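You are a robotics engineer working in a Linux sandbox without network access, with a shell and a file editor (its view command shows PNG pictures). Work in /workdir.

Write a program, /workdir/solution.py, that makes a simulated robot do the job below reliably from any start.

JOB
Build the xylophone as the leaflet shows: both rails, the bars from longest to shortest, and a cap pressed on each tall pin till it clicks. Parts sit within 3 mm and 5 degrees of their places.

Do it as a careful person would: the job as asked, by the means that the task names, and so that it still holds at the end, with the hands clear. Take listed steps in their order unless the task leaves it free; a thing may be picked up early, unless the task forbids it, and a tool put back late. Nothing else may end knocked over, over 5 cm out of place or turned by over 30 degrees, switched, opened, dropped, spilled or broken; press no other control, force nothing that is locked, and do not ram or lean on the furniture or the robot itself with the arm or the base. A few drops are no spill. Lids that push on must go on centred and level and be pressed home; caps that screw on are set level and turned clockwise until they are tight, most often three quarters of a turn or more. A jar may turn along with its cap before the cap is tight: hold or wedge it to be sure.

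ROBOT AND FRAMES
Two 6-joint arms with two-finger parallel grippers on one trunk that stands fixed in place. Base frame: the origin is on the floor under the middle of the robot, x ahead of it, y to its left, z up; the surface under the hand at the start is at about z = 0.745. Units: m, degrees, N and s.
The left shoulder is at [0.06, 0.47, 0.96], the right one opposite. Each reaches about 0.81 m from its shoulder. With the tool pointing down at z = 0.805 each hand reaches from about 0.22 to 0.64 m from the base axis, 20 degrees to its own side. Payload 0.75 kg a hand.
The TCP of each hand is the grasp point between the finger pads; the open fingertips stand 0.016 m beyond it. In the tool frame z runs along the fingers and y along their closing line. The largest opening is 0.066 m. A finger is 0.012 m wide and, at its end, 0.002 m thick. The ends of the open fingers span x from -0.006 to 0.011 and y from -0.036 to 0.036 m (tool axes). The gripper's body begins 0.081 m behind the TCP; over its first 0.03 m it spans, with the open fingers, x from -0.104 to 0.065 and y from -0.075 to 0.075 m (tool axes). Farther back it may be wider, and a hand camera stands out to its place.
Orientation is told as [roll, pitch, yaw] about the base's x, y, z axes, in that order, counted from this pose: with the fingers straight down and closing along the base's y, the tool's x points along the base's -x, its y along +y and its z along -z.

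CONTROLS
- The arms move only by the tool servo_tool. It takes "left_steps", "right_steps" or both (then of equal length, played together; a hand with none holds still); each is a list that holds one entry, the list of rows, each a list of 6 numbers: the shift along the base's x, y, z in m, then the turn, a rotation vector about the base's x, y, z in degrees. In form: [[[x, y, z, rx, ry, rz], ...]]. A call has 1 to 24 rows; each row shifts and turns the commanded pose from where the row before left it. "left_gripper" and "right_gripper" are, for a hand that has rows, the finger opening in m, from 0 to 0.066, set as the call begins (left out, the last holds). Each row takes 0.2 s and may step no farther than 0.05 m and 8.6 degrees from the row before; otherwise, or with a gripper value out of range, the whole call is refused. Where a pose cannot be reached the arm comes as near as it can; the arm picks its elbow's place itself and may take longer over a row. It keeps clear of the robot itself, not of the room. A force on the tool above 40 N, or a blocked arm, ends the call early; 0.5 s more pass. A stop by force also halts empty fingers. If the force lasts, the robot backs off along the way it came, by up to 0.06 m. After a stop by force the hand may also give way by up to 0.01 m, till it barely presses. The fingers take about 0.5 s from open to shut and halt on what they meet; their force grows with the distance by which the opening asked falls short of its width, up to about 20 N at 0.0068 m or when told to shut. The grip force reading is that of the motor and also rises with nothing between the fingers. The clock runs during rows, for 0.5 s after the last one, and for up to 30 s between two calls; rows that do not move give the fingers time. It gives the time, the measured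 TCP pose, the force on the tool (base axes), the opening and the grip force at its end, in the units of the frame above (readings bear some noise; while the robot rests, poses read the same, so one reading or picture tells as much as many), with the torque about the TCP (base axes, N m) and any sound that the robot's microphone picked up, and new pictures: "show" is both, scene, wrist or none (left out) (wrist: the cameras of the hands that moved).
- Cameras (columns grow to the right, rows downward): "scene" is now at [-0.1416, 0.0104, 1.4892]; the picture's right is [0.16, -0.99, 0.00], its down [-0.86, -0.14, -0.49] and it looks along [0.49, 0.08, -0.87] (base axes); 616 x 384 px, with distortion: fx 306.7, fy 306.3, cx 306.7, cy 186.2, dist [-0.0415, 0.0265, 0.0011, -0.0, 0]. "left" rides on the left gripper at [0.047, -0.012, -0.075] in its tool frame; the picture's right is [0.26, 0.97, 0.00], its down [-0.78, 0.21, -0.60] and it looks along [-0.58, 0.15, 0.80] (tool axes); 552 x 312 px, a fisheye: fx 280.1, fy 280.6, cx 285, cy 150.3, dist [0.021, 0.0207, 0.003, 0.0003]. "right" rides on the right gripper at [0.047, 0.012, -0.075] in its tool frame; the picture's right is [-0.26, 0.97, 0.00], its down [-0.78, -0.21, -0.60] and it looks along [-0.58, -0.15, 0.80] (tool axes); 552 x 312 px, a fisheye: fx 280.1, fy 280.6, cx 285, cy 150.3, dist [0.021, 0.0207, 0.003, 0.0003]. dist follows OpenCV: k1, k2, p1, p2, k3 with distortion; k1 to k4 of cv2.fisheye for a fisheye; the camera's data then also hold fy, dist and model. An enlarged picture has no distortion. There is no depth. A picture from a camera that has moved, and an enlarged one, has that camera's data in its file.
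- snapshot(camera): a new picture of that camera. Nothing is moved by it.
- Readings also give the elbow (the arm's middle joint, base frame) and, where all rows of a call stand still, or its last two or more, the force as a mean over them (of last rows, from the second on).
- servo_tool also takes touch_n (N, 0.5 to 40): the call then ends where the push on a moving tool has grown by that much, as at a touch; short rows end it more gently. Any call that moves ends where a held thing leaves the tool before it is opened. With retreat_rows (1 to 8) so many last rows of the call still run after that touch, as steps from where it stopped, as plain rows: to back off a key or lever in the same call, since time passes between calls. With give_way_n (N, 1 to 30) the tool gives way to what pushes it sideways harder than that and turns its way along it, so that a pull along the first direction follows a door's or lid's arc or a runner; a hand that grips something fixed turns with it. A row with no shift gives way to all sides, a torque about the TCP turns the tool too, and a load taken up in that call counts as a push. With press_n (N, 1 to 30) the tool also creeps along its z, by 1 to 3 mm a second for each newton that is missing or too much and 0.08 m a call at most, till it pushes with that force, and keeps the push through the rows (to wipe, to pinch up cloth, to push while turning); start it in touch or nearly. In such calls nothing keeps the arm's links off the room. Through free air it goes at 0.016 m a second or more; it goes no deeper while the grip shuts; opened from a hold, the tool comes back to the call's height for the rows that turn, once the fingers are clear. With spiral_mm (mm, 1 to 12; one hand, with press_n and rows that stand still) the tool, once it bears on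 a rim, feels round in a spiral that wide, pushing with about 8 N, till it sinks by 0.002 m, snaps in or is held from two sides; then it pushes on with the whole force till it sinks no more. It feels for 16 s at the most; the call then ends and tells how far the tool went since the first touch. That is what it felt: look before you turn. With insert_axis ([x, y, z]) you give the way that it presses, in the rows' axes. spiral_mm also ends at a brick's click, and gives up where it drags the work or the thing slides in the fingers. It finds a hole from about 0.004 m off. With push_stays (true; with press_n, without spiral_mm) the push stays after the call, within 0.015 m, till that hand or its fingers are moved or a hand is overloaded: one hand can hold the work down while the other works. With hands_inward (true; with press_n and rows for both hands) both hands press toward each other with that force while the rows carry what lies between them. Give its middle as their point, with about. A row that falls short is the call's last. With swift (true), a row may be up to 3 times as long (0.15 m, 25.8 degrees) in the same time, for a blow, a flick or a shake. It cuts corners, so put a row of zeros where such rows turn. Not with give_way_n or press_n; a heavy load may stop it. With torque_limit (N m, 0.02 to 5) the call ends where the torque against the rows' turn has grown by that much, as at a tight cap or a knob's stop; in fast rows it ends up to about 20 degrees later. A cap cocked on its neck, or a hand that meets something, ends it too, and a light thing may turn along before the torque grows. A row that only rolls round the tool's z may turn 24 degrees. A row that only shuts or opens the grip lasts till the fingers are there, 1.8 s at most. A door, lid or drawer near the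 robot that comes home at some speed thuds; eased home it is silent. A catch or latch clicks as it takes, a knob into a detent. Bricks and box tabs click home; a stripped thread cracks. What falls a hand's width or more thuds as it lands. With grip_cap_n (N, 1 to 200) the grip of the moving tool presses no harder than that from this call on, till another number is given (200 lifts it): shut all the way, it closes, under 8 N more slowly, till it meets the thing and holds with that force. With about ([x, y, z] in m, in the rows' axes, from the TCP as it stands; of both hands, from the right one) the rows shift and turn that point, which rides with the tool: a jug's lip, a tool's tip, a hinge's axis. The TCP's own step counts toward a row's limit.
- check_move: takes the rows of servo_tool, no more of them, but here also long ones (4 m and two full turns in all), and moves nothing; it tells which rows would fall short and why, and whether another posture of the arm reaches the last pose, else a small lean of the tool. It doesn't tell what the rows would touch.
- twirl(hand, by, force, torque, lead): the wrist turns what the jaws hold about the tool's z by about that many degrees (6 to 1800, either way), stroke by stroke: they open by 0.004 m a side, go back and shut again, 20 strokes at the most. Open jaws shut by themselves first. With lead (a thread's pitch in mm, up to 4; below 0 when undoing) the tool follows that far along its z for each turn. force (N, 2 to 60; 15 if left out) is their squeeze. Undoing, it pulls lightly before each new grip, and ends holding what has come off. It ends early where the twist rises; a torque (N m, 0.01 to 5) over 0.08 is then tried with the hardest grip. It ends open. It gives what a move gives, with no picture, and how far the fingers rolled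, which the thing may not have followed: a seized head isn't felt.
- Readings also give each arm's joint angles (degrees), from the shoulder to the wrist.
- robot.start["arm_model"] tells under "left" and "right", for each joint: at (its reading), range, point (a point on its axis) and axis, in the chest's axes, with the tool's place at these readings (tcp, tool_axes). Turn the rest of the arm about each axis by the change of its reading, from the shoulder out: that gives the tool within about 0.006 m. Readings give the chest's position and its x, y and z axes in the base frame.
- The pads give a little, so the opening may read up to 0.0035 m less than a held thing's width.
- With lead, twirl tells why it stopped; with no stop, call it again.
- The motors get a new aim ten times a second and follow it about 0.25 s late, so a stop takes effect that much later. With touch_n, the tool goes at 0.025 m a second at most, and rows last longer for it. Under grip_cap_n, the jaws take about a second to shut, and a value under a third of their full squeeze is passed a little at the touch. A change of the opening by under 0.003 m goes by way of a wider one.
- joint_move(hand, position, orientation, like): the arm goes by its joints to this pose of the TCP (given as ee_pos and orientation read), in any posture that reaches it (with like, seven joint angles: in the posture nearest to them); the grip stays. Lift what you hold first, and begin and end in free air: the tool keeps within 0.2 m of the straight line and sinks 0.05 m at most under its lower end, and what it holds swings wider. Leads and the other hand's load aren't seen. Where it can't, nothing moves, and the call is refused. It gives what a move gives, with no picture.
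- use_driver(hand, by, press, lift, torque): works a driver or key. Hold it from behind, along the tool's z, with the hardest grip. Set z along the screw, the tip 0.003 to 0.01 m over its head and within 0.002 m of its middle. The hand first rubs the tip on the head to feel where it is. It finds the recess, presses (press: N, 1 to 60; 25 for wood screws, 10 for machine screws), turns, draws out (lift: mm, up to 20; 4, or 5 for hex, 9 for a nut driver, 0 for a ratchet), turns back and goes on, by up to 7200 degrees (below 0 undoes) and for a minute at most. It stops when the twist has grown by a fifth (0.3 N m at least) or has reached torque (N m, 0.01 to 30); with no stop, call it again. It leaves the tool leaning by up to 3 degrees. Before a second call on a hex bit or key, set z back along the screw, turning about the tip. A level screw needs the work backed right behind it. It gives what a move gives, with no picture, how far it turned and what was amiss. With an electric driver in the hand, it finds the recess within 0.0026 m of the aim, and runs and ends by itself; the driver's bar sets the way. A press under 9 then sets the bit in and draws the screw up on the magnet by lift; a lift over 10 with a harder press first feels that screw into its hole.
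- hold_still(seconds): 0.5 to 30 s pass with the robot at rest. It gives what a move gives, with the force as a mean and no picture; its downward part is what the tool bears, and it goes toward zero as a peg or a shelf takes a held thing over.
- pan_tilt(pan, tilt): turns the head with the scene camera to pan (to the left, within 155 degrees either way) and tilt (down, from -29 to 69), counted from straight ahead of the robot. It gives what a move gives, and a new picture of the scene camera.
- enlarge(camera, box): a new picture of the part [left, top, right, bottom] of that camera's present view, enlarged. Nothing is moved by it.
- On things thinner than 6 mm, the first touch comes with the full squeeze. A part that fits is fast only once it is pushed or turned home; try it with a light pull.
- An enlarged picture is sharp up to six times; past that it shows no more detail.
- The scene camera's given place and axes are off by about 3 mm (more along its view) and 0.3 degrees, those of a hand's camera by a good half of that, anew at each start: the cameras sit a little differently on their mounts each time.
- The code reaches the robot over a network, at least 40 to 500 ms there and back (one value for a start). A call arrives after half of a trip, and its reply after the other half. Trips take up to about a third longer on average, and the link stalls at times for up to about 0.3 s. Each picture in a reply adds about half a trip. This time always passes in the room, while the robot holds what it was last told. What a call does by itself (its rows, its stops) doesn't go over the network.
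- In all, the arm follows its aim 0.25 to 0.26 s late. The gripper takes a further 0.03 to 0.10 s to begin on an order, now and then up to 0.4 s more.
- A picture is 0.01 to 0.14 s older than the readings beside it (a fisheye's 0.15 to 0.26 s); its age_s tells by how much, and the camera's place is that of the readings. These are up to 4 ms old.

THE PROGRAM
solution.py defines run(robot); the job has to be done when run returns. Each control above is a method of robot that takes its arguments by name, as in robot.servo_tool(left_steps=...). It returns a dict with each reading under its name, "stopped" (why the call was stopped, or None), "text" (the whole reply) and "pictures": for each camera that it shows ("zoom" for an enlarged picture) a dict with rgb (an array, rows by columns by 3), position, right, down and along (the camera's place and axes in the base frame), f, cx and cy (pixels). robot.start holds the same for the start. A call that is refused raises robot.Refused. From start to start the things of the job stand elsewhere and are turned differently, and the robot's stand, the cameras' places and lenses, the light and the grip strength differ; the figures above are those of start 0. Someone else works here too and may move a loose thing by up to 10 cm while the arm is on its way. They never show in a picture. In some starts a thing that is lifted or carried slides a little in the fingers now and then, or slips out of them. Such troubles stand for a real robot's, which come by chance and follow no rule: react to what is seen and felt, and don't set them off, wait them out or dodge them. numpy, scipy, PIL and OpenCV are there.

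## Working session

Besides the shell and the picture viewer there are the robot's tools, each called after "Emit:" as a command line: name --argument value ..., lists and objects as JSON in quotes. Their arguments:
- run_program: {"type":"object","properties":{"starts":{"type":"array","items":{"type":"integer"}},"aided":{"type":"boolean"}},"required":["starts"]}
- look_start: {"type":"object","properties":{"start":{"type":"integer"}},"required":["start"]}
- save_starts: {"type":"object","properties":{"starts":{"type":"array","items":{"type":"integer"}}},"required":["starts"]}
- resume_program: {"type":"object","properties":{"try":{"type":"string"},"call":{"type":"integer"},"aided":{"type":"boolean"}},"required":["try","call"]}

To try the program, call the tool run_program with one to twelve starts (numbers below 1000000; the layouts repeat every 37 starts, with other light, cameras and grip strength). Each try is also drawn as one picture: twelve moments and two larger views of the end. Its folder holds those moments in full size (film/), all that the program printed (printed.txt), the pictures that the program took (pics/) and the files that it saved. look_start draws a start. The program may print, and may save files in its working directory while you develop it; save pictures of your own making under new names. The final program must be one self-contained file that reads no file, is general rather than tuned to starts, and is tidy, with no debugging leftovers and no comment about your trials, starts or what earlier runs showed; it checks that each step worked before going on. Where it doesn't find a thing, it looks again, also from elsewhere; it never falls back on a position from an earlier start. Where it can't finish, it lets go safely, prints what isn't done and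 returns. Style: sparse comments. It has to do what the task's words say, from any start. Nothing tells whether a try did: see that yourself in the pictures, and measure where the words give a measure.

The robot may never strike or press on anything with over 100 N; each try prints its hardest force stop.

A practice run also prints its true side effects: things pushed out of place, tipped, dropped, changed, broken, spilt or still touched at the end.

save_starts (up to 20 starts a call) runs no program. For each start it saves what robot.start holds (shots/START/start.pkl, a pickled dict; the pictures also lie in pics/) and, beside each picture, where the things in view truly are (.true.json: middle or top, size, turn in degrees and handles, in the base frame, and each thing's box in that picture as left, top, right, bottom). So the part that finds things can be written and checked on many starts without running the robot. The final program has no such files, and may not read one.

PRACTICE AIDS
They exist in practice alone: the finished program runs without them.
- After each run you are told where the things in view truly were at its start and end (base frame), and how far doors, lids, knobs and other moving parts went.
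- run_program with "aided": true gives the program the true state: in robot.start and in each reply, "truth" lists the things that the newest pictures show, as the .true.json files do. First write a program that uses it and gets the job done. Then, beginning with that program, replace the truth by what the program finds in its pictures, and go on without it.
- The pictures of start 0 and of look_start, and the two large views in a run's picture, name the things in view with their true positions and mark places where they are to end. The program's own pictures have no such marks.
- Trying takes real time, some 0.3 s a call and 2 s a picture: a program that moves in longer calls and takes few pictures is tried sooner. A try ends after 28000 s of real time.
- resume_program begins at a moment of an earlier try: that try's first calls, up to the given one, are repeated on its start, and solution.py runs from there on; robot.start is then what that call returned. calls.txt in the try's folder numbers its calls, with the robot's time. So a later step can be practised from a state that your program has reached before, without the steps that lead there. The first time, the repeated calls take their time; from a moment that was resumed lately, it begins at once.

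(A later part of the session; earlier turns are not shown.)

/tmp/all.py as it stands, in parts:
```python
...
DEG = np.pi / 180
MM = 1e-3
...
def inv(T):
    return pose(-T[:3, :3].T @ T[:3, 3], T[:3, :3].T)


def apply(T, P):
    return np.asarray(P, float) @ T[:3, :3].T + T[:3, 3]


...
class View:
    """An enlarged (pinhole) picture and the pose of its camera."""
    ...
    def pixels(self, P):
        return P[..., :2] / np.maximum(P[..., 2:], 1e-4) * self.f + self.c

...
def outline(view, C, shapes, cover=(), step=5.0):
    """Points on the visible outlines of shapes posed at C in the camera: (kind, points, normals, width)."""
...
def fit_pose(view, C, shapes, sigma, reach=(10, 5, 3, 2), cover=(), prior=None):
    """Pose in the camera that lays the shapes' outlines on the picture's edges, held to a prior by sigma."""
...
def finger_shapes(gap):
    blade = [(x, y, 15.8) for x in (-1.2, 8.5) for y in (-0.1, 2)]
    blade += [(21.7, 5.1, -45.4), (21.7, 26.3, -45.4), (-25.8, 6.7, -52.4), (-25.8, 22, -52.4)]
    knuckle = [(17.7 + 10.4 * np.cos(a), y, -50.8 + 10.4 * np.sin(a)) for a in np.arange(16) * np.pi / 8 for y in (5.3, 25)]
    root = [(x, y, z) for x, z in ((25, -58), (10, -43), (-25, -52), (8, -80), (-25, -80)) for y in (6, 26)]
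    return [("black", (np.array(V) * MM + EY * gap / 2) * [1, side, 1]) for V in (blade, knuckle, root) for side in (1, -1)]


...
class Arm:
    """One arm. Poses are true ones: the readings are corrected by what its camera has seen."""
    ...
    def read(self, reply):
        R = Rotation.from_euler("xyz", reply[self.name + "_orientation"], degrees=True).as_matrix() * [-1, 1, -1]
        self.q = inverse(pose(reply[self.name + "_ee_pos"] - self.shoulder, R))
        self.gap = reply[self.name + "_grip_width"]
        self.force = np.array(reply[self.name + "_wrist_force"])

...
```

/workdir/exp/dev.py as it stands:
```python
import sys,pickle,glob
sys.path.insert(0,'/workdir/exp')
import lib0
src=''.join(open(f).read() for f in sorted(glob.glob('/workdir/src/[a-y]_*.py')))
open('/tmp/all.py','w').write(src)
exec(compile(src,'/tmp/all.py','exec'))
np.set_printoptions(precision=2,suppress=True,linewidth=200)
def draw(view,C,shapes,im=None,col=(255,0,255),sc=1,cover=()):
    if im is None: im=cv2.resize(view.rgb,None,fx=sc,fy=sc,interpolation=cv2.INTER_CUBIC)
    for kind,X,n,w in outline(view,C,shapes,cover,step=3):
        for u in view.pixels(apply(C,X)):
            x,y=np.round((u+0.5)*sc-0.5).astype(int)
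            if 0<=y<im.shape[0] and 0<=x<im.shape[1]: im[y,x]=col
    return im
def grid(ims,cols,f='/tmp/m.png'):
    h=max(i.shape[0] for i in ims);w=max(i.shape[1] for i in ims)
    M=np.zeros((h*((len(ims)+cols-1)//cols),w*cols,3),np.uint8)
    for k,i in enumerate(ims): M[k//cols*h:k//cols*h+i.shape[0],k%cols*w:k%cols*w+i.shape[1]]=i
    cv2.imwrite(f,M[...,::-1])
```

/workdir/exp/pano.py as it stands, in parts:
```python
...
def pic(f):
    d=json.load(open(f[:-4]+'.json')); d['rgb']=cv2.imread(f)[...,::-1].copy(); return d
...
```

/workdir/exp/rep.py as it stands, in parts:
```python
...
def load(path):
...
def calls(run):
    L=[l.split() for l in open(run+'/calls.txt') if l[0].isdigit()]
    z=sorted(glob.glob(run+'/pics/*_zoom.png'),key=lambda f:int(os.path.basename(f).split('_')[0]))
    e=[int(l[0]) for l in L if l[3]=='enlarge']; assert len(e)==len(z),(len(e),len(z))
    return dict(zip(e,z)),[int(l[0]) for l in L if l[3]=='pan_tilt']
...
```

```bash
cd /workdir && cat src/d_arm.py; grep -H "^fingers" runs/04[01]_start*/log.txt | cut -c6-80
```

```text
# ---------------------------------------------------------------- the arms

BEND = np.arctan2(0.06, 0.3)
UPPER, FORE, HAND = np.hypot(0.06, 0.3), 0.3, 0.1997
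LOW = np.array([-100, -60, 17, -160, 12, -174.5]) * DEG
HIGH = np.array([100, 70.3, 160, 160, 124, 174.5]) * DEG
SPARE = np.array([2, 0.8, 4, 3, 4, 2]) * DEG
BAND = np.array([0.25, 0.68, 0.38, 0.12, 0.15, 0.32]) * DEG
STIFF = np.array([100, 265, 227, 35, 40, 15.0])
PAD = np.array([3.7, 0, 11]) * MM
LENSES = {"wide": [30, 0, 522, 250], "middle": [90, 20, 462, 200], "close": [170, 50, 382, 170]}


def chain(q):
    """Joint axes, points on them and the tool pose, all from the shoulder."""
    A = rot(EZ * q[0]) @ rot(EY * (q[1] + BEND))
    B = A @ rot(EY * (q[2] - BEND))
    C = B @ rot(EZ * q[3])
    R = C @ rot(EY * q[4]) @ rot(EZ * q[5])
    elbow = UPPER * A[:, 2]
    wrist = elbow + FORE * B[:, 2]
    return (np.array([EZ, A[:, 1], A[:, 1], B[:, 2], C[:, 1], R[:, 2]]),
            np.array([0 * EZ, 0 * EZ, elbow, wrist, wrist, wrist]), pose(wrist + HAND * R[:, 2], R))


def forward(q):
    return chain(q)[2]


def inverse(T):
    """Joint angles for a tool pose from the shoulder, or for a stack of them."""
    w = T[..., :3, 3] - HAND * T[..., :3, 2]
    x, y, z = np.moveaxis(w, -1, 0)
    e = np.arccos(np.clip(((w * w).sum(-1) - UPPER ** 2 - FORE ** 2) / (2 * UPPER * FORE), -1, 1))
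    bearing = np.arctan2(y, x)
    slope = np.arctan2(np.hypot(x, y), z) - np.arctan2(FORE * np.sin(e), UPPER + FORE * np.cos(e))
    c, s, cb, sb = np.cos(slope + e), np.sin(slope + e), np.cos(bearing), np.sin(bearing)
    M = np.stack([cb * c, sb * c, -s, -sb, cb, 0 * c, cb * s, sb * s, c], -1).reshape(w.shape + (3,)) @ T[..., :3, :3]
    return np.stack([bearing, slope - BEND, e + BEND, np.arctan2(M[..., 1, 2], M[..., 0, 2]),
                     np.arccos(np.clip(M[..., 2, 2], -1, 1)), np.arctan2(M[..., 2, 1], -M[..., 2, 0])], -1)


def lead_pose(q, lead):
    """The pose to command so that the soft joints come to rest at q."""
    axes, points, _ = chain(q)
    upper, fore = points[2] / UPPER, axes[3]
    links = [0 * EZ, 0.9 * upper + 0.5 * fore + 0.1 * axes[5], 0.65 * fore + 0.2 * axes[5],
             0.7 * axes[5], 0.3 * axes[5], 0 * EZ]
    return forward(q + lead + (axes * np.cross(links, EZ)).sum(1) * DEG)


def finger_shapes(gap):
    blade = [(x, y, 15.8) for x in (-1.2, 8.5) for y in (-0.1, 2)]
    blade += [(21.7, 5.1, -45.4), (21.7, 26.3, -45.4), (-25.8, 6.7, -52.4), (-25.8, 22, -52.4)]
    knuckle = [(17.7 + 10.4 * np.cos(a), y, -50.8 + 10.4 * np.sin(a)) for a in np.arange(16) * np.pi / 8 for y in (5.3, 25)]
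    root = [(x, y, z) for x, z in ((25, -58), (10, -43), (-25, -52), (8, -80), (-25, -80)) for y in (6, 26)]
    return [("black", (np.array(V) * MM + EY * gap / 2) * [1, side, 1]) for V in (blade, knuckle, root) for side in (1, -1)]


def finger_points(gap):
    t = np.array([0, 0.05, 0.1, 0.15, 0.2, 0.27, 0.35, 0.45, 0.6, 0.8, 1])[:, None, None]
    out = []
    for _, V in finger_shapes(gap)[:2]:
        tip, root = V[[2, 3, 0, 1]], V[4:]
        tip, root = (np.vstack([W, (W[:2] + W[2:]) / 2]) for W in (tip, root))
        out.append((tip + t * (root - tip)).reshape(-1, 3))
    return np.vstack(out)


def lattice(*spans):
    axes = [np.linspace(a, b, int((b - a) / 14) + 2) for a, b in spans]
    return np.stack(np.meshgrid(*axes), -1).reshape(-1, 3) * MM


BODY = np.vstack([lattice((-24, 24), (-75, 75), (-95, -81)), lattice((28, 64), (-22, 22), (-92, -74)),
                  lattice((-102, -62), (-22, 22), (-108, -96)), lattice((-110, -100), (-22, 22), (-130, -114)),
                  lattice((-45, 35), (-40, 40), (-150, -140)), lattice((-35, 35), (-45, 45), (-215, -205))])


class Arm:
    """One arm. Poses are true ones: the readings are corrected by what its camera has seen."""

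    def __init__(self, robot, name):
        self.robot, self.name = robot, name
        self.side = 1 if name == "left" else -1
        start = robot.start
        self.shoulder = np.array(start["chest position"]) + start["arm_model"][name]["point"][1]
        self.error = np.zeros(9)
        self.doubt = np.diag(np.r_[[1.3 * DEG] * 6, [4 * MM] * 3] ** 2)
        self.lead = np.zeros(6)
        self.read(start)
        self.eye = inv(self.tool()) @ View(start["pictures"][name]).told
        self.swung = self.clicked = False
        self.refusals, self.mishaps, self.pops = 0, [], []
        self.part = self.held = self.width = self.gain = None

    def read(self, reply):
        R = Rotation.from_euler("xyz", reply[self.name + "_orientation"], degrees=True).as_matrix() * [-1, 1, -1]
        self.q = inverse(pose(reply[self.name + "_ee_pos"] - self.shoulder, R))
        self.gap = reply[self.name + "_grip_width"]
        self.force = np.array(reply[self.name + "_wrist_force"])

    def listen(self, reply):
        heard = str(reply.get("heard"))
        self.clicked |= "snap" in heard or "click" in heard
        self.pops += [self.tool()[:3, 3]] * ("pop" in heard)

    def tool(self, q=None):
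        return pose(self.shoulder + self.error[6:]) @ forward((self.q if q is None else q) + self.error[:6])

    def joints(self, T):
        return inverse(shifted(T, -self.shoulder - self.error[6:])) - self.error[:6]

    def send(self, rows, **options):
        """Plays rows; False if they ended early or fell short."""
        reply = self.robot.servo_tool(**{self.name + "_steps": [[[float(v) for v in row] for row in rows]]}, **options)
        self.read(reply)
        self.listen(reply)
        self.lead = self.lead * 0 if reply["stopped"] else np.clip(self.lead, -BAND, BAND)
        if reply["stopped"] or reply.get("heard") or "out of reach" in reply["text"]: say("   !!", str(reply["stopped"])[18:80], reply.get("heard"), [l[50:150] for l in reply["text"].splitlines() if "out of reach" in l])  #DBG
        if self.part and self.gap < self.width - max(0.0035, 0.3 * self.width):
            self.part.T = self.part = None
            raise Trouble("the part slipped out of the fingers")
        return not reply["stopped"] and "out of reach" not in reply["text"]

    def drive(self, waypoints, gap=None, loaded=False, load=0.0):
        """Plays joint waypoints, each joint led by its friction and by load. Loaded: something may hold the hand back."""
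        waypoints = [np.clip(q, LOW, HIGH) for q in waypoints]
        options = {} if gap is None else {self.name + "_gripper": float(gap)}
        while waypoints:
            start, turn, lead, rows = self.q, self.q, self.lead, []
            last = lead_pose(start, lead)
            while waypoints and len(rows) < 20:
                q = waypoints.pop(0)
                going = np.abs(q - turn) > 0.025 * DEG
                lead = np.where(going, BAND * np.sign(q - turn), np.clip(lead, -BAND, BAND))
                turn = np.where(going, q, turn)
                T = lead_pose(q, lead + load)
                row = np.r_[T[:3, 3] - last[:3, 3], rotvec(T[:3, :3] @ last[:3, :3].T) / DEG]
                n = int(max(np.linalg.norm(row[:3]) / 0.049, np.linalg.norm(row[3:]) / 8.5)) + 1
                rows, last = rows + [row / n] * n, T
            self.swung = np.abs(rows[-1] / [MM, MM, MM, 0.3, 0.3, 0.3]).max() > 8
            if not self.send(rows[:24], **options) or len(rows) > 24:
                return False
            lag = lead + load + q - self.q
            went = (np.abs(self.q - start) > 0.2 * DEG) & (np.abs(q - start) > 0.2 * DEG)
            self.lead = lag if loaded else np.clip(np.where(went, lead, lag), -BAND, BAND)
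            trace("drive", self, lag, loaded)  #DBG
        return True

    def line(self, T, step=0.015, **options):
        here = self.tool()
        w = rotvec(T[:3, :3] @ here[:3, :3].T)
        n = int(max(np.linalg.norm(T[:3, 3] - here[:3, 3]) / step, np.linalg.norm(w) / (4 * DEG))) + 1
        path = [pose(here[:3, 3] + t * (T[:3, 3] - here[:3, 3]), rot(t * w) @ here[:3, :3]) for t in np.arange(1, n + 1) / n]
        return self.drive([self.joints(P) for P in path], **options)

    def bearing(self, force):
        """The lead of the joints that makes the fingertips push down with that force."""
        axes, points, T = chain(self.q)
        return np.cross(axes, apply(T, PAD) - points) @ (-force * EZ) / STIFF

    def feel(self, reach):
        """Presses down lightly and feels round for a hole, up to reach (mm)."""
        self.send([np.zeros(6)] * 2, press_n=6, spiral_mm=reach, insert_axis=[0, 0, -1])
        trace("feel", self, self.lead, True)  #DBG

    def miss(self, T, marks):
        """How far the marks (points in the tool's axes) are from where they would be at T."""
        return np.linalg.norm((apply(self.tool(), marks) - apply(T, marks)) * [1, 1, 0.5], axis=-1).max()

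    def settle(self, T, marks=PAD, within=0.6 * MM, tries=5):
        for _ in range(tries):
            if self.miss(T, marks) < within or self.force[2] > 15:
                break
            self.line(T)
        return self.miss(T, marks)

    def grip(self, gap):
        self.drive([self.q] * 3, gap=gap)

    def picture(self, lens):
        if self.swung:
            self.drive([self.q])
        reply = self.robot.enlarge(camera=self.name, box=LENSES[lens])
        self.listen(reply)
        if reply.get("heard"): say("   !! in picture", reply.get("heard"))  #DBG
        view = View(reply["pictures"]["zoom"])
        view.q, view.T = self.q, self.tool() @ self.eye
        for _, V in finger_shapes(self.gap):
            view.paint(view.hidden, apply(inv(self.eye), V))
        view.hidden = cv2.dilate(view.hidden, np.ones((7, 7), np.uint8))
        self.gain = view.balance(self.gain)
        return view

    def find_fingers(self, view):
        """Corrects the camera's place on the hand from the fingers' outline."""
        hidden, view.hidden = view.hidden, np.zeros_like(view.hidden)
        shapes = finger_shapes(self.gap)
        fit = fit_pose(view, inv(self.eye), shapes[:2], [3 * MM] * 3 + [0.1 * DEG] * 3, (16, 10, 6, 4, 3, 2),
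                       cover=[apply(inv(self.eye), V) for _, V in shapes[2:4]])
        view.hidden = hidden
        if fit.good(0.45):
            self.eye = inv(fit.C)

    def learn(self, view, fit, T, sigma):
        """Updates the joints' errors from a thing that is known to lie at T within sigma."""
        axes, points, _ = chain(view.q + self.error[:6])
        seen = view.T @ fit.C
        levers = seen[:3, 3] - self.shoulder - points
        J = np.block([[np.cross(axes, levers).T, np.eye(3)], [axes.T, np.zeros((3, 3))]])
        J = np.kron(np.eye(2), seen[:3, :3].T) @ J
        noise = np.linalg.inv(fit.info + np.eye(6)) + np.diag(np.square(sigma) + np.r_[[0.7 * MM] * 3, [0.25 * DEG] * 3] ** 2)
        miss = offset(seen, T)
        S = np.linalg.inv(J @ self.doubt @ J.T + noise)
        if miss @ S @ miss > 35:
            return False
        gain = self.doubt @ J.T @ S
        self.error = self.error + gain @ miss
        self.doubt = self.doubt - gain @ J @ self.doubt + np.diag(np.r_[[0.03 * DEG] * 6, [0.2 * MM] * 3] ** 2)
        view.T = self.tool(view.q) @ self.eye
        return True
040_start260/log.txt:fingers [45.3 -11.9 -75.4]
040_start260/log.txt:fingers [47.4 12.4 -75.8]
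040_start262/log.txt:fingers [46.4 -12.3 -73.6]
040_start262/log.txt:fingers [46.7 13.6 -76.9]
040_start266/log.txt:fingers [46.3 -12.6 -73.9]
040_start266/log.txt:fingers [47.1 11.4 -76.6]
040_start273/log.txt:fingers [48.0 9.9 -75.3]
040_start273/log.txt:fingers [49.2 -12.3 -77.9]
040_start57/log.txt:fingers [46.6 11.4 -72.7]
040_start57/log.txt:fingers [48.4 -13.3 -75.0]
040_start58/log.txt:fingers [48.3 13.3 -76.4]
040_start58/log.txt:fingers [44.1 -12.6 -75.4]
040_start59/log.txt:fingers [47.6 -11.6 -77.8]
040_start59/log.txt:fingers [46.6 9.6 -74.8]
040_start60/log.txt:fingers [48.0 11.5 -74.7]
040_start60/log.txt:fingers [47.7 -9.9 -76.2]
040_start61/log.txt:fingers [45.9 12.2 -75.4]
040_start61/log.txt:fingers [46.3 -11.0 -76.0]
040_start62/log.txt:fingers [46.3 -12.2 -75.3]
040_start62/log.txt:fingers [48.6 14.8 -74.9]
040_start63/log.txt:fingers [46.5 14.5 -75.5]
040_start63/log.txt:fingers [46.8 -10.5 -75.2]
040_start96/log.txt:fingers [48.8 -13.0 -76.9]
040_start96/log.txt:fingers [47.9 12.1 -77.3]
041_start100/log.txt:fingers [45.6 13.5 -74.4]
041_start100/log.txt:fingers [44.8 -9.9 -72.8]
041_start133/log.txt:fingers [44.9 -11.8 -70.9]
041_start260/log.txt:fingers [45.3 -11.9 -75.4]
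041_start260/log.txt:fingers [47.6 12.5 -76.2]
041_start266/log.txt:fingers [46.3 -12.6 -73.9]
041_start266/log.txt:fingers [47.2 11.4 -77.0]
041_start297/log.txt:fingers [45.2 -11.3 -72.6]
041_start297/log.txt:fingers [48.5 12.8 -75.3]
041_start299/log.txt:fingers [50.7 -12.2 -79.1]
041_start299/log.txt:fingers [49.5 12.6 -77.0]
041_start303/log.txt:fingers [45.3 -12.2 -72.3]
041_start303/log.txt:fingers [47.4 12.8 -71.7]
041_start307/log.txt:fingers [46.9 13.1 -76.6]
041_start307/log.txt:fingers [46.6 -12.6 -73.8]
041_start312/log.txt:fingers [46.4 -12.1 -75.8]
041_start312/log.txt:fingers [48.7 11.8 -77.4]
041_start313/log.txt:fingers [47.8 -13.8 -75.4]
041_start313/log.txt:fingers [49.5 13.0 -78.2]
041_start61/log.txt:fingers [45.9 12.2 -75.4]
041_start61/log.txt:fingers [46.3 -10.9 -75.8]
041_start98/log.txt:fingers [46.5 11.5 -74.1]
041_start98/log.txt:fingers [44.6 -11.5 -73.7]
```

```bash
cd /workdir && sed -n 28,62p runs/041_start303/log.txt | cut -c1-170; echo ...; grep -A28 "call383" runs/041_start303/log.txt | cut -c1-170; echo ...;  grep -A14 "call543" runs/041_start303/log.txt | cut -c1-170; sed -n 45,62p runs/041_start303/calls.txt | cut -c1-150; ls runs/041_start303/pics | head -5
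```

```text
  put down [-0.6 -0.1 -0.8 0.3 -0.0 -0.3]
MOVE the maple rail right from 0.414,0.001,0.756 t1 to seat u-91 z9 l30 c0 gap30 call45 t93
travel left 31 [-1.3 1.6 0.5 0.1 0.1 -0.3]
travel right 26 [0.2 -0.9 -1.4 -0.0 -0.0 -0.1]
fingers [47.4 12.8 -71.7]
orient 0.89 631 [4.0 -2.1 8.2 -2.3 -1.8 1.9] True [0.6 -0.3 -0.1 -2.4 0.9 -0.9] [-0.3 0.8 0.9]
  pic 7 orient
travel right 33 [2.2 2.1 -2.3 -0.3 0.4 -0.4]
orient 0.88 766 [5.4 0.6 -0.2 -0.4 -0.1 -0.8] True [0.3 -0.1 0.2 -2.4 0.2 -0.9] [0.0 2.9 4.1]
  pic 8 orient
travel right 25 [-0.6 0.8 1.0 -0.2 0.1 0.1]
orient 0.78 745 [-3.5 0.3 -0.3 -0.1 -0.4 -0.1] True [0.3 0.2 -0.3 -2.4 0.4 -0.8] [-2.3 2.0 4.1]
  pic 9 orient
travel right 27 [-2.0 -1.5 0.3 0.2 0.2 -0.3]
orient 0.88 600 [3.0 -1.3 -0.4 -0.3 -0.4 -0.4] True
  near the walnut rail 0.92 195 [0.4 2.0 0.5 -0.7 -0.2 0.1]
sight the maple rail 0.95 280 0.39 bra:0.86 gre:0.95 hol:1.00 map:1.00 [0.3 2.5 0.2 1.9 -0.1 0.1]
  pic 10 sight the maple rail
  down 5.48 [-9.0 -6.6 9.5]
  at grip 3.85 [4.3 1.7 -3.3 -0.5 0.5 -0.1]
TROUBLE the fingers are stopped on their way down
travel right 22 [-0.2 -0.6 -0.3 0.1 -0.2 -0.1]
survey 18 loose; 8 caps []
  pic 11 survey
MOVE the maple rail left from 0.412,0.001,0.756 t3 to seat u-91 z9 l30 c0 gap30 call82 t166
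travel left 21 [-2.6 4.3 1.8 -0.7 -0.2 0.3]
orient 0.77 501 [-1.9 -0.5 0.2 -0.3 -0.3 -0.2] True
  near the walnut rail 0.90 182 [-0.2 -1.6 -0.2 -0.2 -0.0 0.1]
sight the maple rail 0.93 275 0.39 bra:0.84 gre:0.91 hol:1.00 map:1.00 [-0.1 1.5 -0.3 0.1 0.1 0.1]
  pic 12 sight the maple rail
  down 0.13 [-5.7 4.7 3.9]
  at grip 0.42 [0.2 -0.4 -0.1 0.1 0.0 -0.2]
  gripped 17.60 [0.3 -0.7 0.1 0.2 -0.3 0.2]
held 0.85 254 0.50 bra:0.78 gre:0.82 hol:0.79 map:0.96 [0.1 0.6 0.6 0.2 0.2 0.1] gap 17.60
  pic 13 held
...
MOVE bar 5 right from 0.531,-0.337,0.756 t0 to seat u-61 z9 l18 c7 gap38 call383 t604
travel right 15 [0.2 1.0 -2.7 0.4 -0.3 -0.0]
orient 0.96 277 [1.1 1.5 -0.2 -0.1 -0.3 -0.0] True
sight bar 5 1.00 88 0.28 hol:1.00 red:1.00 [-1.3 1.0 -0.1 1.0 0.5 0.0]
  pic 80 sight bar 5
  down 1.56 [6.0 0.1 7.8]
  at grip 1.38 [0.3 1.0 -1.7 -0.1 -0.2 -0.4]
  gripped 25.30 [-0.3 -1.4 -1.1 0.6 -0.0 -0.8]
held 0.76 53 0.66 hol:0.42 red:0.83 [1.3 1.8 2.5 0.4 1.6 0.4] gap 25.40
  pic 81 held
travel right 43 [-0.6 -2.3 -2.6 0.0 0.2 0.3]
held 0.88 64 0.34 hol:0.67 red:0.92 [0.0 1.2 -0.7 0.4 1.6 -0.1] gap 25.10
base 0.68 428 0.54 bra:0.54 gre:0.57 hol:0.50 map:0.17 red:0.92 wal:0.72 woo:0.92 [-1.2 4.3 2.0 0.4 0.2 -0.1]
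  pic 82 base
  misses [2.2 -4.9 30.4 2.2 -4.5 28.1]
  hover 1.23 [-0.6 -0.1 28.1 -0.6 -0.1 28.0]
held 0.97 70 0.34 hol:1.00 red:0.97 [-0.5 0.3 -0.7 0.1 -0.6 -0.2] gap 25.10
base 0.69 407 0.52 bra:0.54 gre:0.64 hol:0.77 map:0.02 red:0.89 wal:0.74 woo:0.92 [0.2 -0.4 0.4 0.1 0.1 -0.0]
  pic 83 base
  misses [-1.2 0.6 27.3 -1.2 0.3 28.2]
  hover 1.25 [-0.8 1.0 24.5 -0.8 1.1 24.4]
  thread [0.6 0.1 14.8 0.6 -0.2 15.0]
held 0.96 68 0.24 hol:1.00 red:0.95 [0.1 0.2 -0.8 -0.1 -0.5 -0.1] gap 25.10
base 0.72 353 0.55 bra:0.52 gre:0.76 hol:0.85 map:0.00 red:0.89 wal:0.64 woo:0.96 [-0.1 -0.3 -0.2 0.0 0.0 0.1]
  pic 84 base
  misses [0.9 0.4 14.4 0.9 -0.1 15.4]
  sway 0.00 [0.5 0.4 5.4 0.4 0.4 6.6]
held 0.86 61 0.38 hol:0.50 red:0.93 [0.2 -0.1 0.2 0.1 0.2 0.1] gap 25.10
base 0.68 298 0.53 bra:0.58 gre:0.81 hol:0.85 map:0.00 red:0.81 wal:0.65 woo:0.55 [0.1 0.0 0.2 0.0 0.0 0.1]
...
MOVE bar 6 right from 0.425,-0.280,0.756 t0 to seat u-58 z12 l34 c6 gap38 call543 t838
travel right 16 [1.5 -0.9 -2.5 -0.1 -0.2 -0.0]
orient 0.84 155 [1.2 -0.4 -0.0 0.3 -0.0 -0.1] True
sight bar 6 1.00 82 0.21 hol:1.00 red:1.00 [0.3 0.9 0.0 0.2 0.1 0.1]
  pic 103 sight bar 6
  down 1.48 [-8.3 -0.1 9.3]
  at grip 0.78 [0.6 -0.0 -1.4 -0.2 0.0 0.2]
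  gripped 25.00 [0.7 0.5 -1.4 -0.1 0.2 0.2]
held 0.99 83 0.38 hol:1.00 red:0.98 [0.2 1.2 0.6 0.4 2.4 -0.4] gap 25.00
  pic 104 held
travel right 42 [1.0 0.3 -0.7 -0.2 0.1 0.0]
held 0.87 75 0.22 hol:0.83 red:0.89 [-0.2 0.2 0.5 -0.3 0.6 -0.1] gap 25.00
  base others 0.54 0.54
base 0.58 312 0.52 bra:0.40 gre:0.54 hol:0.50 map:0.10 red:0.69 wal:0.75 woo:0.95 [0.1 4.6 1.7 0.3 -0.0 -0.2]
  pic 105 base
45 92.7 s servo_tool
46 98.2 s servo_tool
47 101.2 s servo_tool
48 106.0 s servo_tool
49 108.0 s servo_tool
50 108.3 s enlarge
51 108.7 s enlarge
52 114.0 s servo_tool
53 118.9 s servo_tool
54 123.7 s servo_tool
55 124.6 s servo_tool
56 124.9 s enlarge
57 130.2 s servo_tool
58 135.0 s servo_tool
59 136.8 s servo_tool
60 137.1 s enlarge
61 142.3 s servo_tool
62 147.1 s servo_tool
000_left.json
000_left.png
000_right.json
000_right.png
000_scene.json
```

```bash
cd /workdir && cat src/c_vision.py; cat exp/pano.py | head -30
```

```text
# ---------------------------------------------------------------- vision

FELT = np.array([0.957, 1.052, 0.991])


class View:
    """An enlarged (pinhole) picture and the pose of its camera."""

    def __init__(self, pic):
        self.rgb = np.asarray(pic["rgb"])[..., :3]
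        self.f, self.c = float(pic["f"]), np.array([pic["cx"], pic["cy"]], float)
        u, _, vt = np.linalg.svd(np.array([pic["right"], pic["down"], pic["along"]], float).T)
        self.told = pose(pic["position"], u @ vt)
        self.T = self.told
        self.h, self.w = self.rgb.shape[:2]
        self.img = cv2.GaussianBlur(self.rgb.astype(np.float32), (0, 0), 0.7)
        self.hidden = np.zeros((self.h, self.w), np.uint8)
        # Where other bars lie, against which a bar's edge does not show.
        self.backdrop = self.hidden.copy()

    def pixels(self, P):
        return P[..., :2] / np.maximum(P[..., 2:], 1e-4) * self.f + self.c

    def project(self, P):
        return self.pixels(apply(inv(self.T), P))

    def ray(self, uv):
        uv = np.asarray(uv, float)
        return np.concatenate([(uv - self.c) / self.f, np.ones(uv.shape[:-1] + (1,))], -1) @ self.T[:3, :3].T

    def on_plane(self, uv, z):
        d = self.ray(uv)
        return self.T[:3, 3] + d * (z - self.T[2, 3]) / d[..., 2:]

    def inside(self, uv, margin=0):
        return np.all((uv >= margin) & (uv <= np.array([self.w, self.h]) - 1 - margin), -1)

    def sample(self, img, uv, how=cv2.INTER_LINEAR):
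        uv = np.asarray(uv, np.float32)
        return cv2.remap(img, uv[..., 0], uv[..., 1], how, borderMode=cv2.BORDER_REPLICATE)

    def balance(self, gain=None):
        """Takes out the camera's colour cast; without a gain, it is found from the mat's felt."""
        if gain is None:
            x, y = np.meshgrid(np.linspace(0.33, 0.6, 50), np.linspace(-0.35, 0.35, 120))
            uv = self.project(np.dstack([x, y, np.full_like(x, MAT)]))
            colours = self.sample(self.img, uv)[self.inside(uv) & (self.sample(self.hidden, uv, cv2.INTER_NEAREST) == 0)]
            rg = tints(colours)[0]
            usual = np.median(colours[rg <= np.percentile(rg, 40)], 0) + 1e-3
            gain = np.clip(FELT * usual.mean() / usual, 0.8, 1.25).astype(np.float32)
        self.img *= gain
        return gain

    def paint(self, mask, V, value=1):
        """Fills the outline of a convex body given in the camera's axes."""
        V = V[V[:, 2] > 0.004]
        if len(V) > 2:
            hull = cv2.convexHull(np.clip(self.pixels(V), -2e4, 2e4).astype(np.float32))
            cv2.fillConvexPoly(mask, np.round(hull * 8).astype(np.int32), value, shift=3)
        return mask


def tints(c):
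    """Red-green balance, warmth and log brightness of colours."""
    s = c.sum(-1) + 12
    return (c[..., 0] - c[..., 1]) / s, (c[..., 0] - c[..., 2]) / s, np.log(s)


def ramp(x, lo, hi):
    return np.clip((x - lo) / (hi - lo), 0, 1)


def edge_score(kind, a, b):
    """How well colours a (inside) and b (outside) fit the outline of that kind of thing."""
    (rg, warm, lum), (rg2, warm2, lum2) = tints(a), tints(b)
    if kind == "red":
        return ramp(rg, 0.12, 0.2) * ramp(rg - rg2, 0.03, 0.3) * ramp(rg2, 0.3, 0.2)
    if kind == "green":
        return ramp(-rg, 0.07, 0.14) * ramp(rg2 - rg, 0.04, 0.3)
    if kind == "hole":
        return ramp(lum2 - lum, 0.1, 0.8) * ramp(rg2, -0.02, 0.02)
    if kind == "black":
        return ramp(lum2 - lum, 0.1, 0.9) * ramp(np.abs(rg), 0.14, 0.08)
    if kind == "brass":
        return ramp(warm, 0.14, 0.25) * ramp(np.maximum(warm - warm2, rg2 - rg), 0.03, 0.35) * ramp(rg, 0.26, 0.2)
    if kind == "felt":
        return ramp(warm2 - warm, 0.02, 0.08) * ramp(lum2 - lum, 0.05, 0.3) * ramp(np.abs(rg + 0.025), 0.06, 0.04) * ramp(rg2, 0.14, 0.1)
    if kind == "dowel":
        return ramp(rg - rg2, 0.008, 0.06) * ramp(warm2, 0.02, 0.06)
    if kind == "walnut":
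        return ramp(rg, 0.03, 0.07) * ramp(rg, 0.26, 0.2) * np.maximum(ramp(lum2 - lum, 0.1, 0.9), ramp(rg - rg2, 0.04, 0.16))
    return ramp(warm, 0.04, 0.08) * ramp(warm - warm2, 0.03, 0.16) * ramp(rg, 0.16, 0.12)


def outline(view, C, shapes, cover=(), step=5.0):
    """Points on the visible outlines of shapes posed at C in the camera: (kind, points, normals, width)."""
    out = []
    blocked = view.hidden.copy()
    for V in cover:
        view.paint(blocked, V)
    layer = np.zeros_like(blocked)
    seen = []
    for k, (kind, V) in enumerate(shapes):
        P = apply(C, V)
        front = P[:, 2] > 0.012
        if front.sum() < 3 or (kind == "hole" and unit(np.cross(P[4] - P[0], P[8] - P[4])) @ unit(P[0]) > -0.3):
            continue
        uv = view.pixels(P[front])
        if (uv.max(0) < 0).any() or (uv.min(0) > [view.w, view.h]).any():
            continue
        seen.append((k, kind, V[front], P[front], uv))
        view.paint(layer, P, k + 1)
    for k, kind, V, P, uv in (entry for entry in seen if entry[1]):
        i = cv2.convexHull(uv.astype(np.float32), returnPoints=False)[:, 0]
        j = np.roll(i, -1)
        d = uv[j] - uv[i]
        length = np.linalg.norm(d, axis=1) + 1e-9
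        run = np.r_[0, np.cumsum(length)]
        width = 4 * cv2.contourArea(uv[i].astype(np.float32)) / run[-1]
        s = np.arange(0.5, min(run[-1], 4e4), min(step, run[-1] / 12) * (2 if width > 60 and run[-1] > 500 else 1))
        e = np.clip(np.searchsorted(run, s) - 1, 0, len(i) - 1)
        t = (s - run[e]) / length[e]
        za, zb = P[i[e], 2], P[j[e], 2]
        t = (t * za / (t * za + (1 - t) * zb))[:, None]
        X = V[i[e]] * (1 - t) + V[j[e]] * t
        at = view.pixels(apply(C, X))
        n = d[e, ::-1] * [1, -1] / length[e, None]
        n *= np.sign(((at - uv[i].mean(0)) * n).sum(1))[:, None]
        ok = view.inside(at, 3)
        for side in (-1.5, 1.5):
            x, y = np.clip(np.round(at + side * n), 0, [view.w - 1, view.h - 1]).astype(int).T
            ok &= (blocked[y, x] == 0) & ((layer[y, x] <= k + 1) | (side > 0)) & ((view.backdrop[y, x] == 0) | (kind != "red"))
        if ok.any():
            out.append((kind, X[ok], n[ok], width))
    return out


def find_edges(view, C, lines, reach):
    """Looks along each normal for the edge; gives points, normals, pixels, weights and kinds."""
    found = []
    for kind in {line[0] for line in lines}:
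        X, n = (np.vstack([line[k] for line in lines if line[0] == kind]) for k in (1, 2))
        at = view.pixels(apply(C, X))
        r = int(np.ceil(reach))
        s = np.arange(-r - 3, r + 4)
        colours = view.sample(view.img, at[:, None] + s[:, None] * n[:, None])
        score = edge_score(kind, colours[:, 1:-5], colours[:, 5:-1])
        jump = np.linalg.norm(colours[:, 2:-4] - colours[:, 4:-2], axis=2)
        score = score * (0.6 + 0.4 * jump / (jump.max(1, keepdims=True) + 1e-6))
        best = (score * (1 - 0.4 * (s[3:-3] / (r + 1)) ** 2)).argmax(1)
        rows = np.arange(len(X))
        near = colours[rows[:, None], best[:, None] + np.arange(7)]
        span = near[:, 0] - near[:, -1]
        part = ((near - near[:, -1:]) * span[:, None]).sum(2) / ((span ** 2).sum(1, keepdims=True) + 1e-6)
        fine = np.clip(np.clip(part, 0, 1).sum(1) - 3.5, -1.5, 1.5)
        uv = at + (s[3:-3][best] + fine)[:, None] * n
        x, y = np.clip(np.round(uv), 0, [view.w - 1, view.h - 1]).astype(int).T
        weight = ramp(score[rows, best], 0.08, 0.4) * (view.hidden[y, x] == 0) * view.inside(uv, 2)
        found.append((X, n, uv, weight, np.full(len(X), kind)))
    return [np.concatenate(column) for column in zip(*found)]


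class Fit:
    def __init__(self, C, info, share, count, rms):
        self.C, self.info, self.share, self.count, self.rms = C, info, share, count, rms
        self.T, self.doubt, self.kinds = None, 0.0, {}

    def good(self, share=0.5, count=25):
        return self.share >= share and self.count >= count

    def worth(self):
        return self.share * (1 - 0.25 * min(self.rms, 1.3) ** 2) - self.doubt


def fit_pose(view, C, shapes, sigma, reach=(10, 5, 3, 2), cover=(), prior=None):
    """Pose in the camera that lays the shapes' outlines on the picture's edges, held to a prior by sigma."""
    prior = C if prior is None else prior
    hold = np.diag(1 / np.asarray(sigma, float) ** 2)
    result = Fit(C, np.zeros((6, 6)), 0.0, 0, 9.0)
    for r in reach:
        lines = outline(view, C, shapes, cover)
        if not lines:
            return result
        X, n, uv, weight, kinds = find_edges(view, C, lines, r)
        for scale in (max(0.5 * r, 0.8), max(0.3 * r, 0.7), max(0.2 * r, 0.6), max(0.2 * r, 0.6)):
            P = apply(C, X)
            miss = ((view.pixels(P) - uv) * n).sum(1)
            g = np.c_[n, -(n * P[:, :2]).sum(1) / P[:, 2]] * (view.f / P[:, 2:]) @ C[:3, :3]
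            J = np.c_[g, np.cross(X, g)]
            w = weight / (1 + (miss / scale) ** 2) ** 2 / 4.0
            info = J.T @ (J * w[:, None])
            C = nudge(C, -np.linalg.solve(info + hold, J.T @ (w * miss) + hold @ offset(prior, C)))
        hit = (np.abs(miss) < 1.3) & (weight > 0.2)
        result = Fit(C, info, hit.mean(), int(hit.sum()), float(np.sqrt(np.mean(miss[hit] ** 2))) if hit.any() else 9.0)
        result.kinds = {kind: hit[kinds == kind].mean() for kind in set(kinds)}
    return result


def locate(view, T, shapes, about, sigma, far, cover=()):
    """Fits shapes that lie within far (m) of the pose T; sigma holds for the point about, in their axes."""
    C = inv(view.T) @ T @ pose(about)
    first = np.clip(far * view.f / np.linalg.norm(C[:3, 3]), 4, 36)
    reach = np.geomspace(first, 2, int(2 * np.log(first)) + 1)
    fit = fit_pose(view, C, moved(pose(-np.asarray(about)), shapes), sigma, reach, cover)
    fit.T = view.T @ fit.C @ pose(-np.asarray(about))
    return fit


def colour_masks(img):
    rg, warm, _ = tints(img)
    return {"red": ramp(rg, 0.17, 0.23), "green": ramp(-rg, 0.09, 0.15),
            "wood": ramp(warm, 0.05, 0.09) * ramp(rg, 0.17, 0.13)}


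def aim(view, C, shapes, angle, spins=(0,), cover=()):
    """Coarse search: the turn of the camera, up to angle, that best lays the shapes on like colours."""
    k = 3
    size = (view.w // k, view.h // k)
    blocked = view.hidden.copy()
    for V in cover:
        view.paint(blocked, V)
    free = cv2.resize((blocked == 0).astype(np.float32), size, interpolation=cv2.INTER_AREA)
    masks = colour_masks(cv2.resize(view.img, size, interpolation=cv2.INTER_AREA))
    pad = int(np.tan(angle) * view.f / k) + 1
    best = (-np.inf, C)
    for spin in spins:
        D = pose(R=rot(EZ * spin)) @ C
        total = 0
        for kind, gain in (("red", 1.0), ("green", 2.0), ("wood", 0.25)):
            drawn = np.zeros((view.h, view.w), np.uint8)
            for other, V in shapes:
                view.paint(drawn, apply(D, V), int(other == kind or (kind == "wood" and other in ("maple", "walnut", "dowel"))))
            if drawn.any():
                drawn = cv2.resize(drawn.astype(np.float32), size, interpolation=cv2.INTER_AREA)
                drawn = drawn - 0.8 * cv2.blur(drawn, (15, 15))
                seen = np.pad(((masks[kind] - 0.3) * free).astype(np.float32), pad)
                total = total + gain * cv2.matchTemplate(seen, drawn, cv2.TM_CCORR)
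        if np.ndim(total):
            y, x = np.unravel_index(total.argmax(), total.shape)
            if total[y, x] > best[0]:
                middle = np.array([view.w, view.h]) / 2
                a, b = (unit(np.r_[(m - view.c) / view.f, 1]) for m in (middle, middle + k * (np.array([x, y]) - pad)))
                best = (total[y, x], pose(R=rot(np.cross(a, b))) @ D)
    return best[1]
exec(open('/workdir/exp/dev.py').read())
import json,time,os,re
exec(open('/workdir/src/z_debug.py').read().split('class Counted')[0].replace('def draw','def _draw'))
def pic(f):
    d=json.load(open(f[:-4]+'.json')); d['rgb']=cv2.imread(f)[...,::-1].copy(); return d
def panos(run):
    out=[]
    for f in sorted(glob.glob(run+'/pics/*_scene.png')):
        k=int(os.path.basename(f).split('_')[0]); fs=[f'{run}/pics/{k+i:03d}_zoom.png' for i in range(1,9)]
        if k and all(map(os.path.exists,fs)): out.append((k,fs))
    return out
def truth(s):
    seen={}
    for c in ['scene','left','right']:
        for t in json.load(open(f'/workdir/shots/{s%37}/pics/000_{c}.true.json'))['things']: seen[(t['name'],tuple(t['centre']))]=t
    return list(seen.values())
```

```bash
cd /workdir && cat > exp/ff.py <<'E'
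exec(open('/workdir/exp/rep.py').read())
import sys
def finger_views(run):
    """(arm name, view, nominal eye) for each finger calibration picture"""
    P,_=calls(run); out=[]
    st=pickle.load(open('/workdir/shots/0/start.pkl','rb'))
    names=[]
    log=open(run+'/log.txt').read()
    for m in re.finditer(r'fingers \[([-\d.]+) ([-\d.]+) ([-\d.]+)\]',log): names.append('left' if float(m[2])<0 else 'right')
    cs=sorted(P); ms=[c for c in cs if 700<json.load(open(P[c][:-4]+'.json'))['f']*2<900 and cv2.imread(P[c]).shape[0]==552 and c+1 in P][:len(names)]
    for n,c in zip(names,ms):
        a=Arm(type('R',(),dict(start=st))(),n); v=View(pic(P[c+0])); out.append((n,c,a,P))
    return out
if __name__=='__main__':
    run='runs/041_start303'; P,_=calls(run)
    for c in (50,51): print(json.load(open(P[c][:-4]+'.json')))
    print(json.load(open(run+'/pics/000_right.json')))
    print(json.load(open(run+'/pics/000_left.json')))
E
python3 exp/ff.py; ls shots | head -30
```

```text
{'position': [0.454, -0.093, 0.9877], 'right': [-0.2219, -0.9663, -0.1304], 'down': [-0.9702, 0.2053, 0.129], 'along': [-0.0979, 0.1551, -0.9831], 'f': 213.6, 'cx': 292.5, 'cy': 308.5, 'age_s': 0.227}
{'position': [0.454, -0.093, 0.9878], 'right': [-0.2218, -0.9663, -0.1305], 'down': [-0.9702, 0.2052, 0.129], 'along': [-0.0979, 0.1552, -0.9831], 'f': 331.4, 'cx': 293.6, 'cy': 338.9, 'age_s': 0.206}
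{'position': [0.2732, -0.1367, 1.0873], 'right': [0.2509, 0.9678, -0.0192], 'down': [0.7856, -0.1921, 0.5881], 'along': [0.5655, -0.1626, -0.8086], 'f': 280.1, 'cx': 285.0, 'cy': 150.3, 'fy': 280.6, 'dist': [0.021, 0.0207, 0.003, 0.0003], 'model': 'fisheye', 'age_s': 0.234}
{'position': [0.2994, 0.0575, 1.0814], 'right': [-0.2503, 0.9679, 0.022], 'down': [0.7856, 0.1897, 0.5889], 'along': [0.5658, 0.1647, -0.8079], 'f': 280.1, 'cx': 285.0, 'cy': 150.3, 'fy': 280.6, 'dist': [0.021, 0.0207, 0.003, 0.0003], 'model': 'fisheye', 'age_s': 0.185}
0
1
10
11
12
13
14
15
16
17
18
19
2
3
4
5
6
7
8
9
```

```bash
cd /workdir && cat > exp/ff.py <<'E'
exec(open('/workdir/exp/rep.py').read())
import sys
st=pickle.load(open('/workdir/shots/0/start.pkl','rb'))
def finger_views(run):
    P,_=calls(run); out=[]; names=[]
    log=open(run+'/log.txt').read()
    for m in re.finditer(r'fingers \[([-\d.]+) ([-\d.]+) ([-\d.]+)\]',log): names.append('left' if float(m[2])<0 else 'right')
    ms=[c for c in sorted(P) if 320<json.load(open(P[c][:-4]+'.json'))['f']<340 and c-1 in P][:len(names)]
    for n,c in zip(names,ms):
        a=Arm(type('R',(),dict(start=st))(),n); v=View(pic(P[c])); a.gap=0.05; out.append((a,v))
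    return out
if __name__=='__main__':
    ims=[]
    for run in sys.argv[1:]:
        for a,v in finger_views('runs/'+run):
            shapes=finger_shapes(a.gap)
            cover=[apply(inv(a.eye), V) for _, V in shapes[2:4]]
            fit=fit_pose(v, inv(a.eye), shapes[:2], [3 * MM] * 3 + [0.1 * DEG] * 3, (16, 10, 6, 4, 3, 2),cover=cover)
            print(run,a.name,'%.2f %d %.2f'%(fit.share,fit.count,fit.rms),np.round(inv(fit.C)[:3,3]*1000,1))
            im=cv2.resize(((v.rgb/255.)**0.7*255).astype(np.uint8),None,fx=1.5,fy=1.5)
            for C,col in ((inv(a.eye),(0,255,255)),(fit.C,(255,0,255))):
                for kind,X,n,w in outline(v,C,shapes[:2],cover,step=3):
                    u=np.round((v.pixels(apply(C,X))+.5)*1.5-.5).astype(int); im[u[:,1],u[:,0]]=col
            ims.append(im[300:])
    rows=[np.hstack(ims[i:i+2]) for i in range(0,len(ims)-1,2)]
    cv2.imwrite('/tmp/m.png',np.vstack(rows)[...,::-1])
E
python3 exp/ff.py 041_start303 041_start299
```

```text
041_start303 left 0.95 96 0.29 [ 45.2 -12.1 -72.2]
041_start303 right 0.92 90 0.30 [ 49.7  15.1 -77.3]
041_start299 left 0.86 93 0.43 [ 50.8 -11.9 -79.8]
041_start299 right 0.89 87 0.35 [ 49.2  12.9 -76.4]
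```

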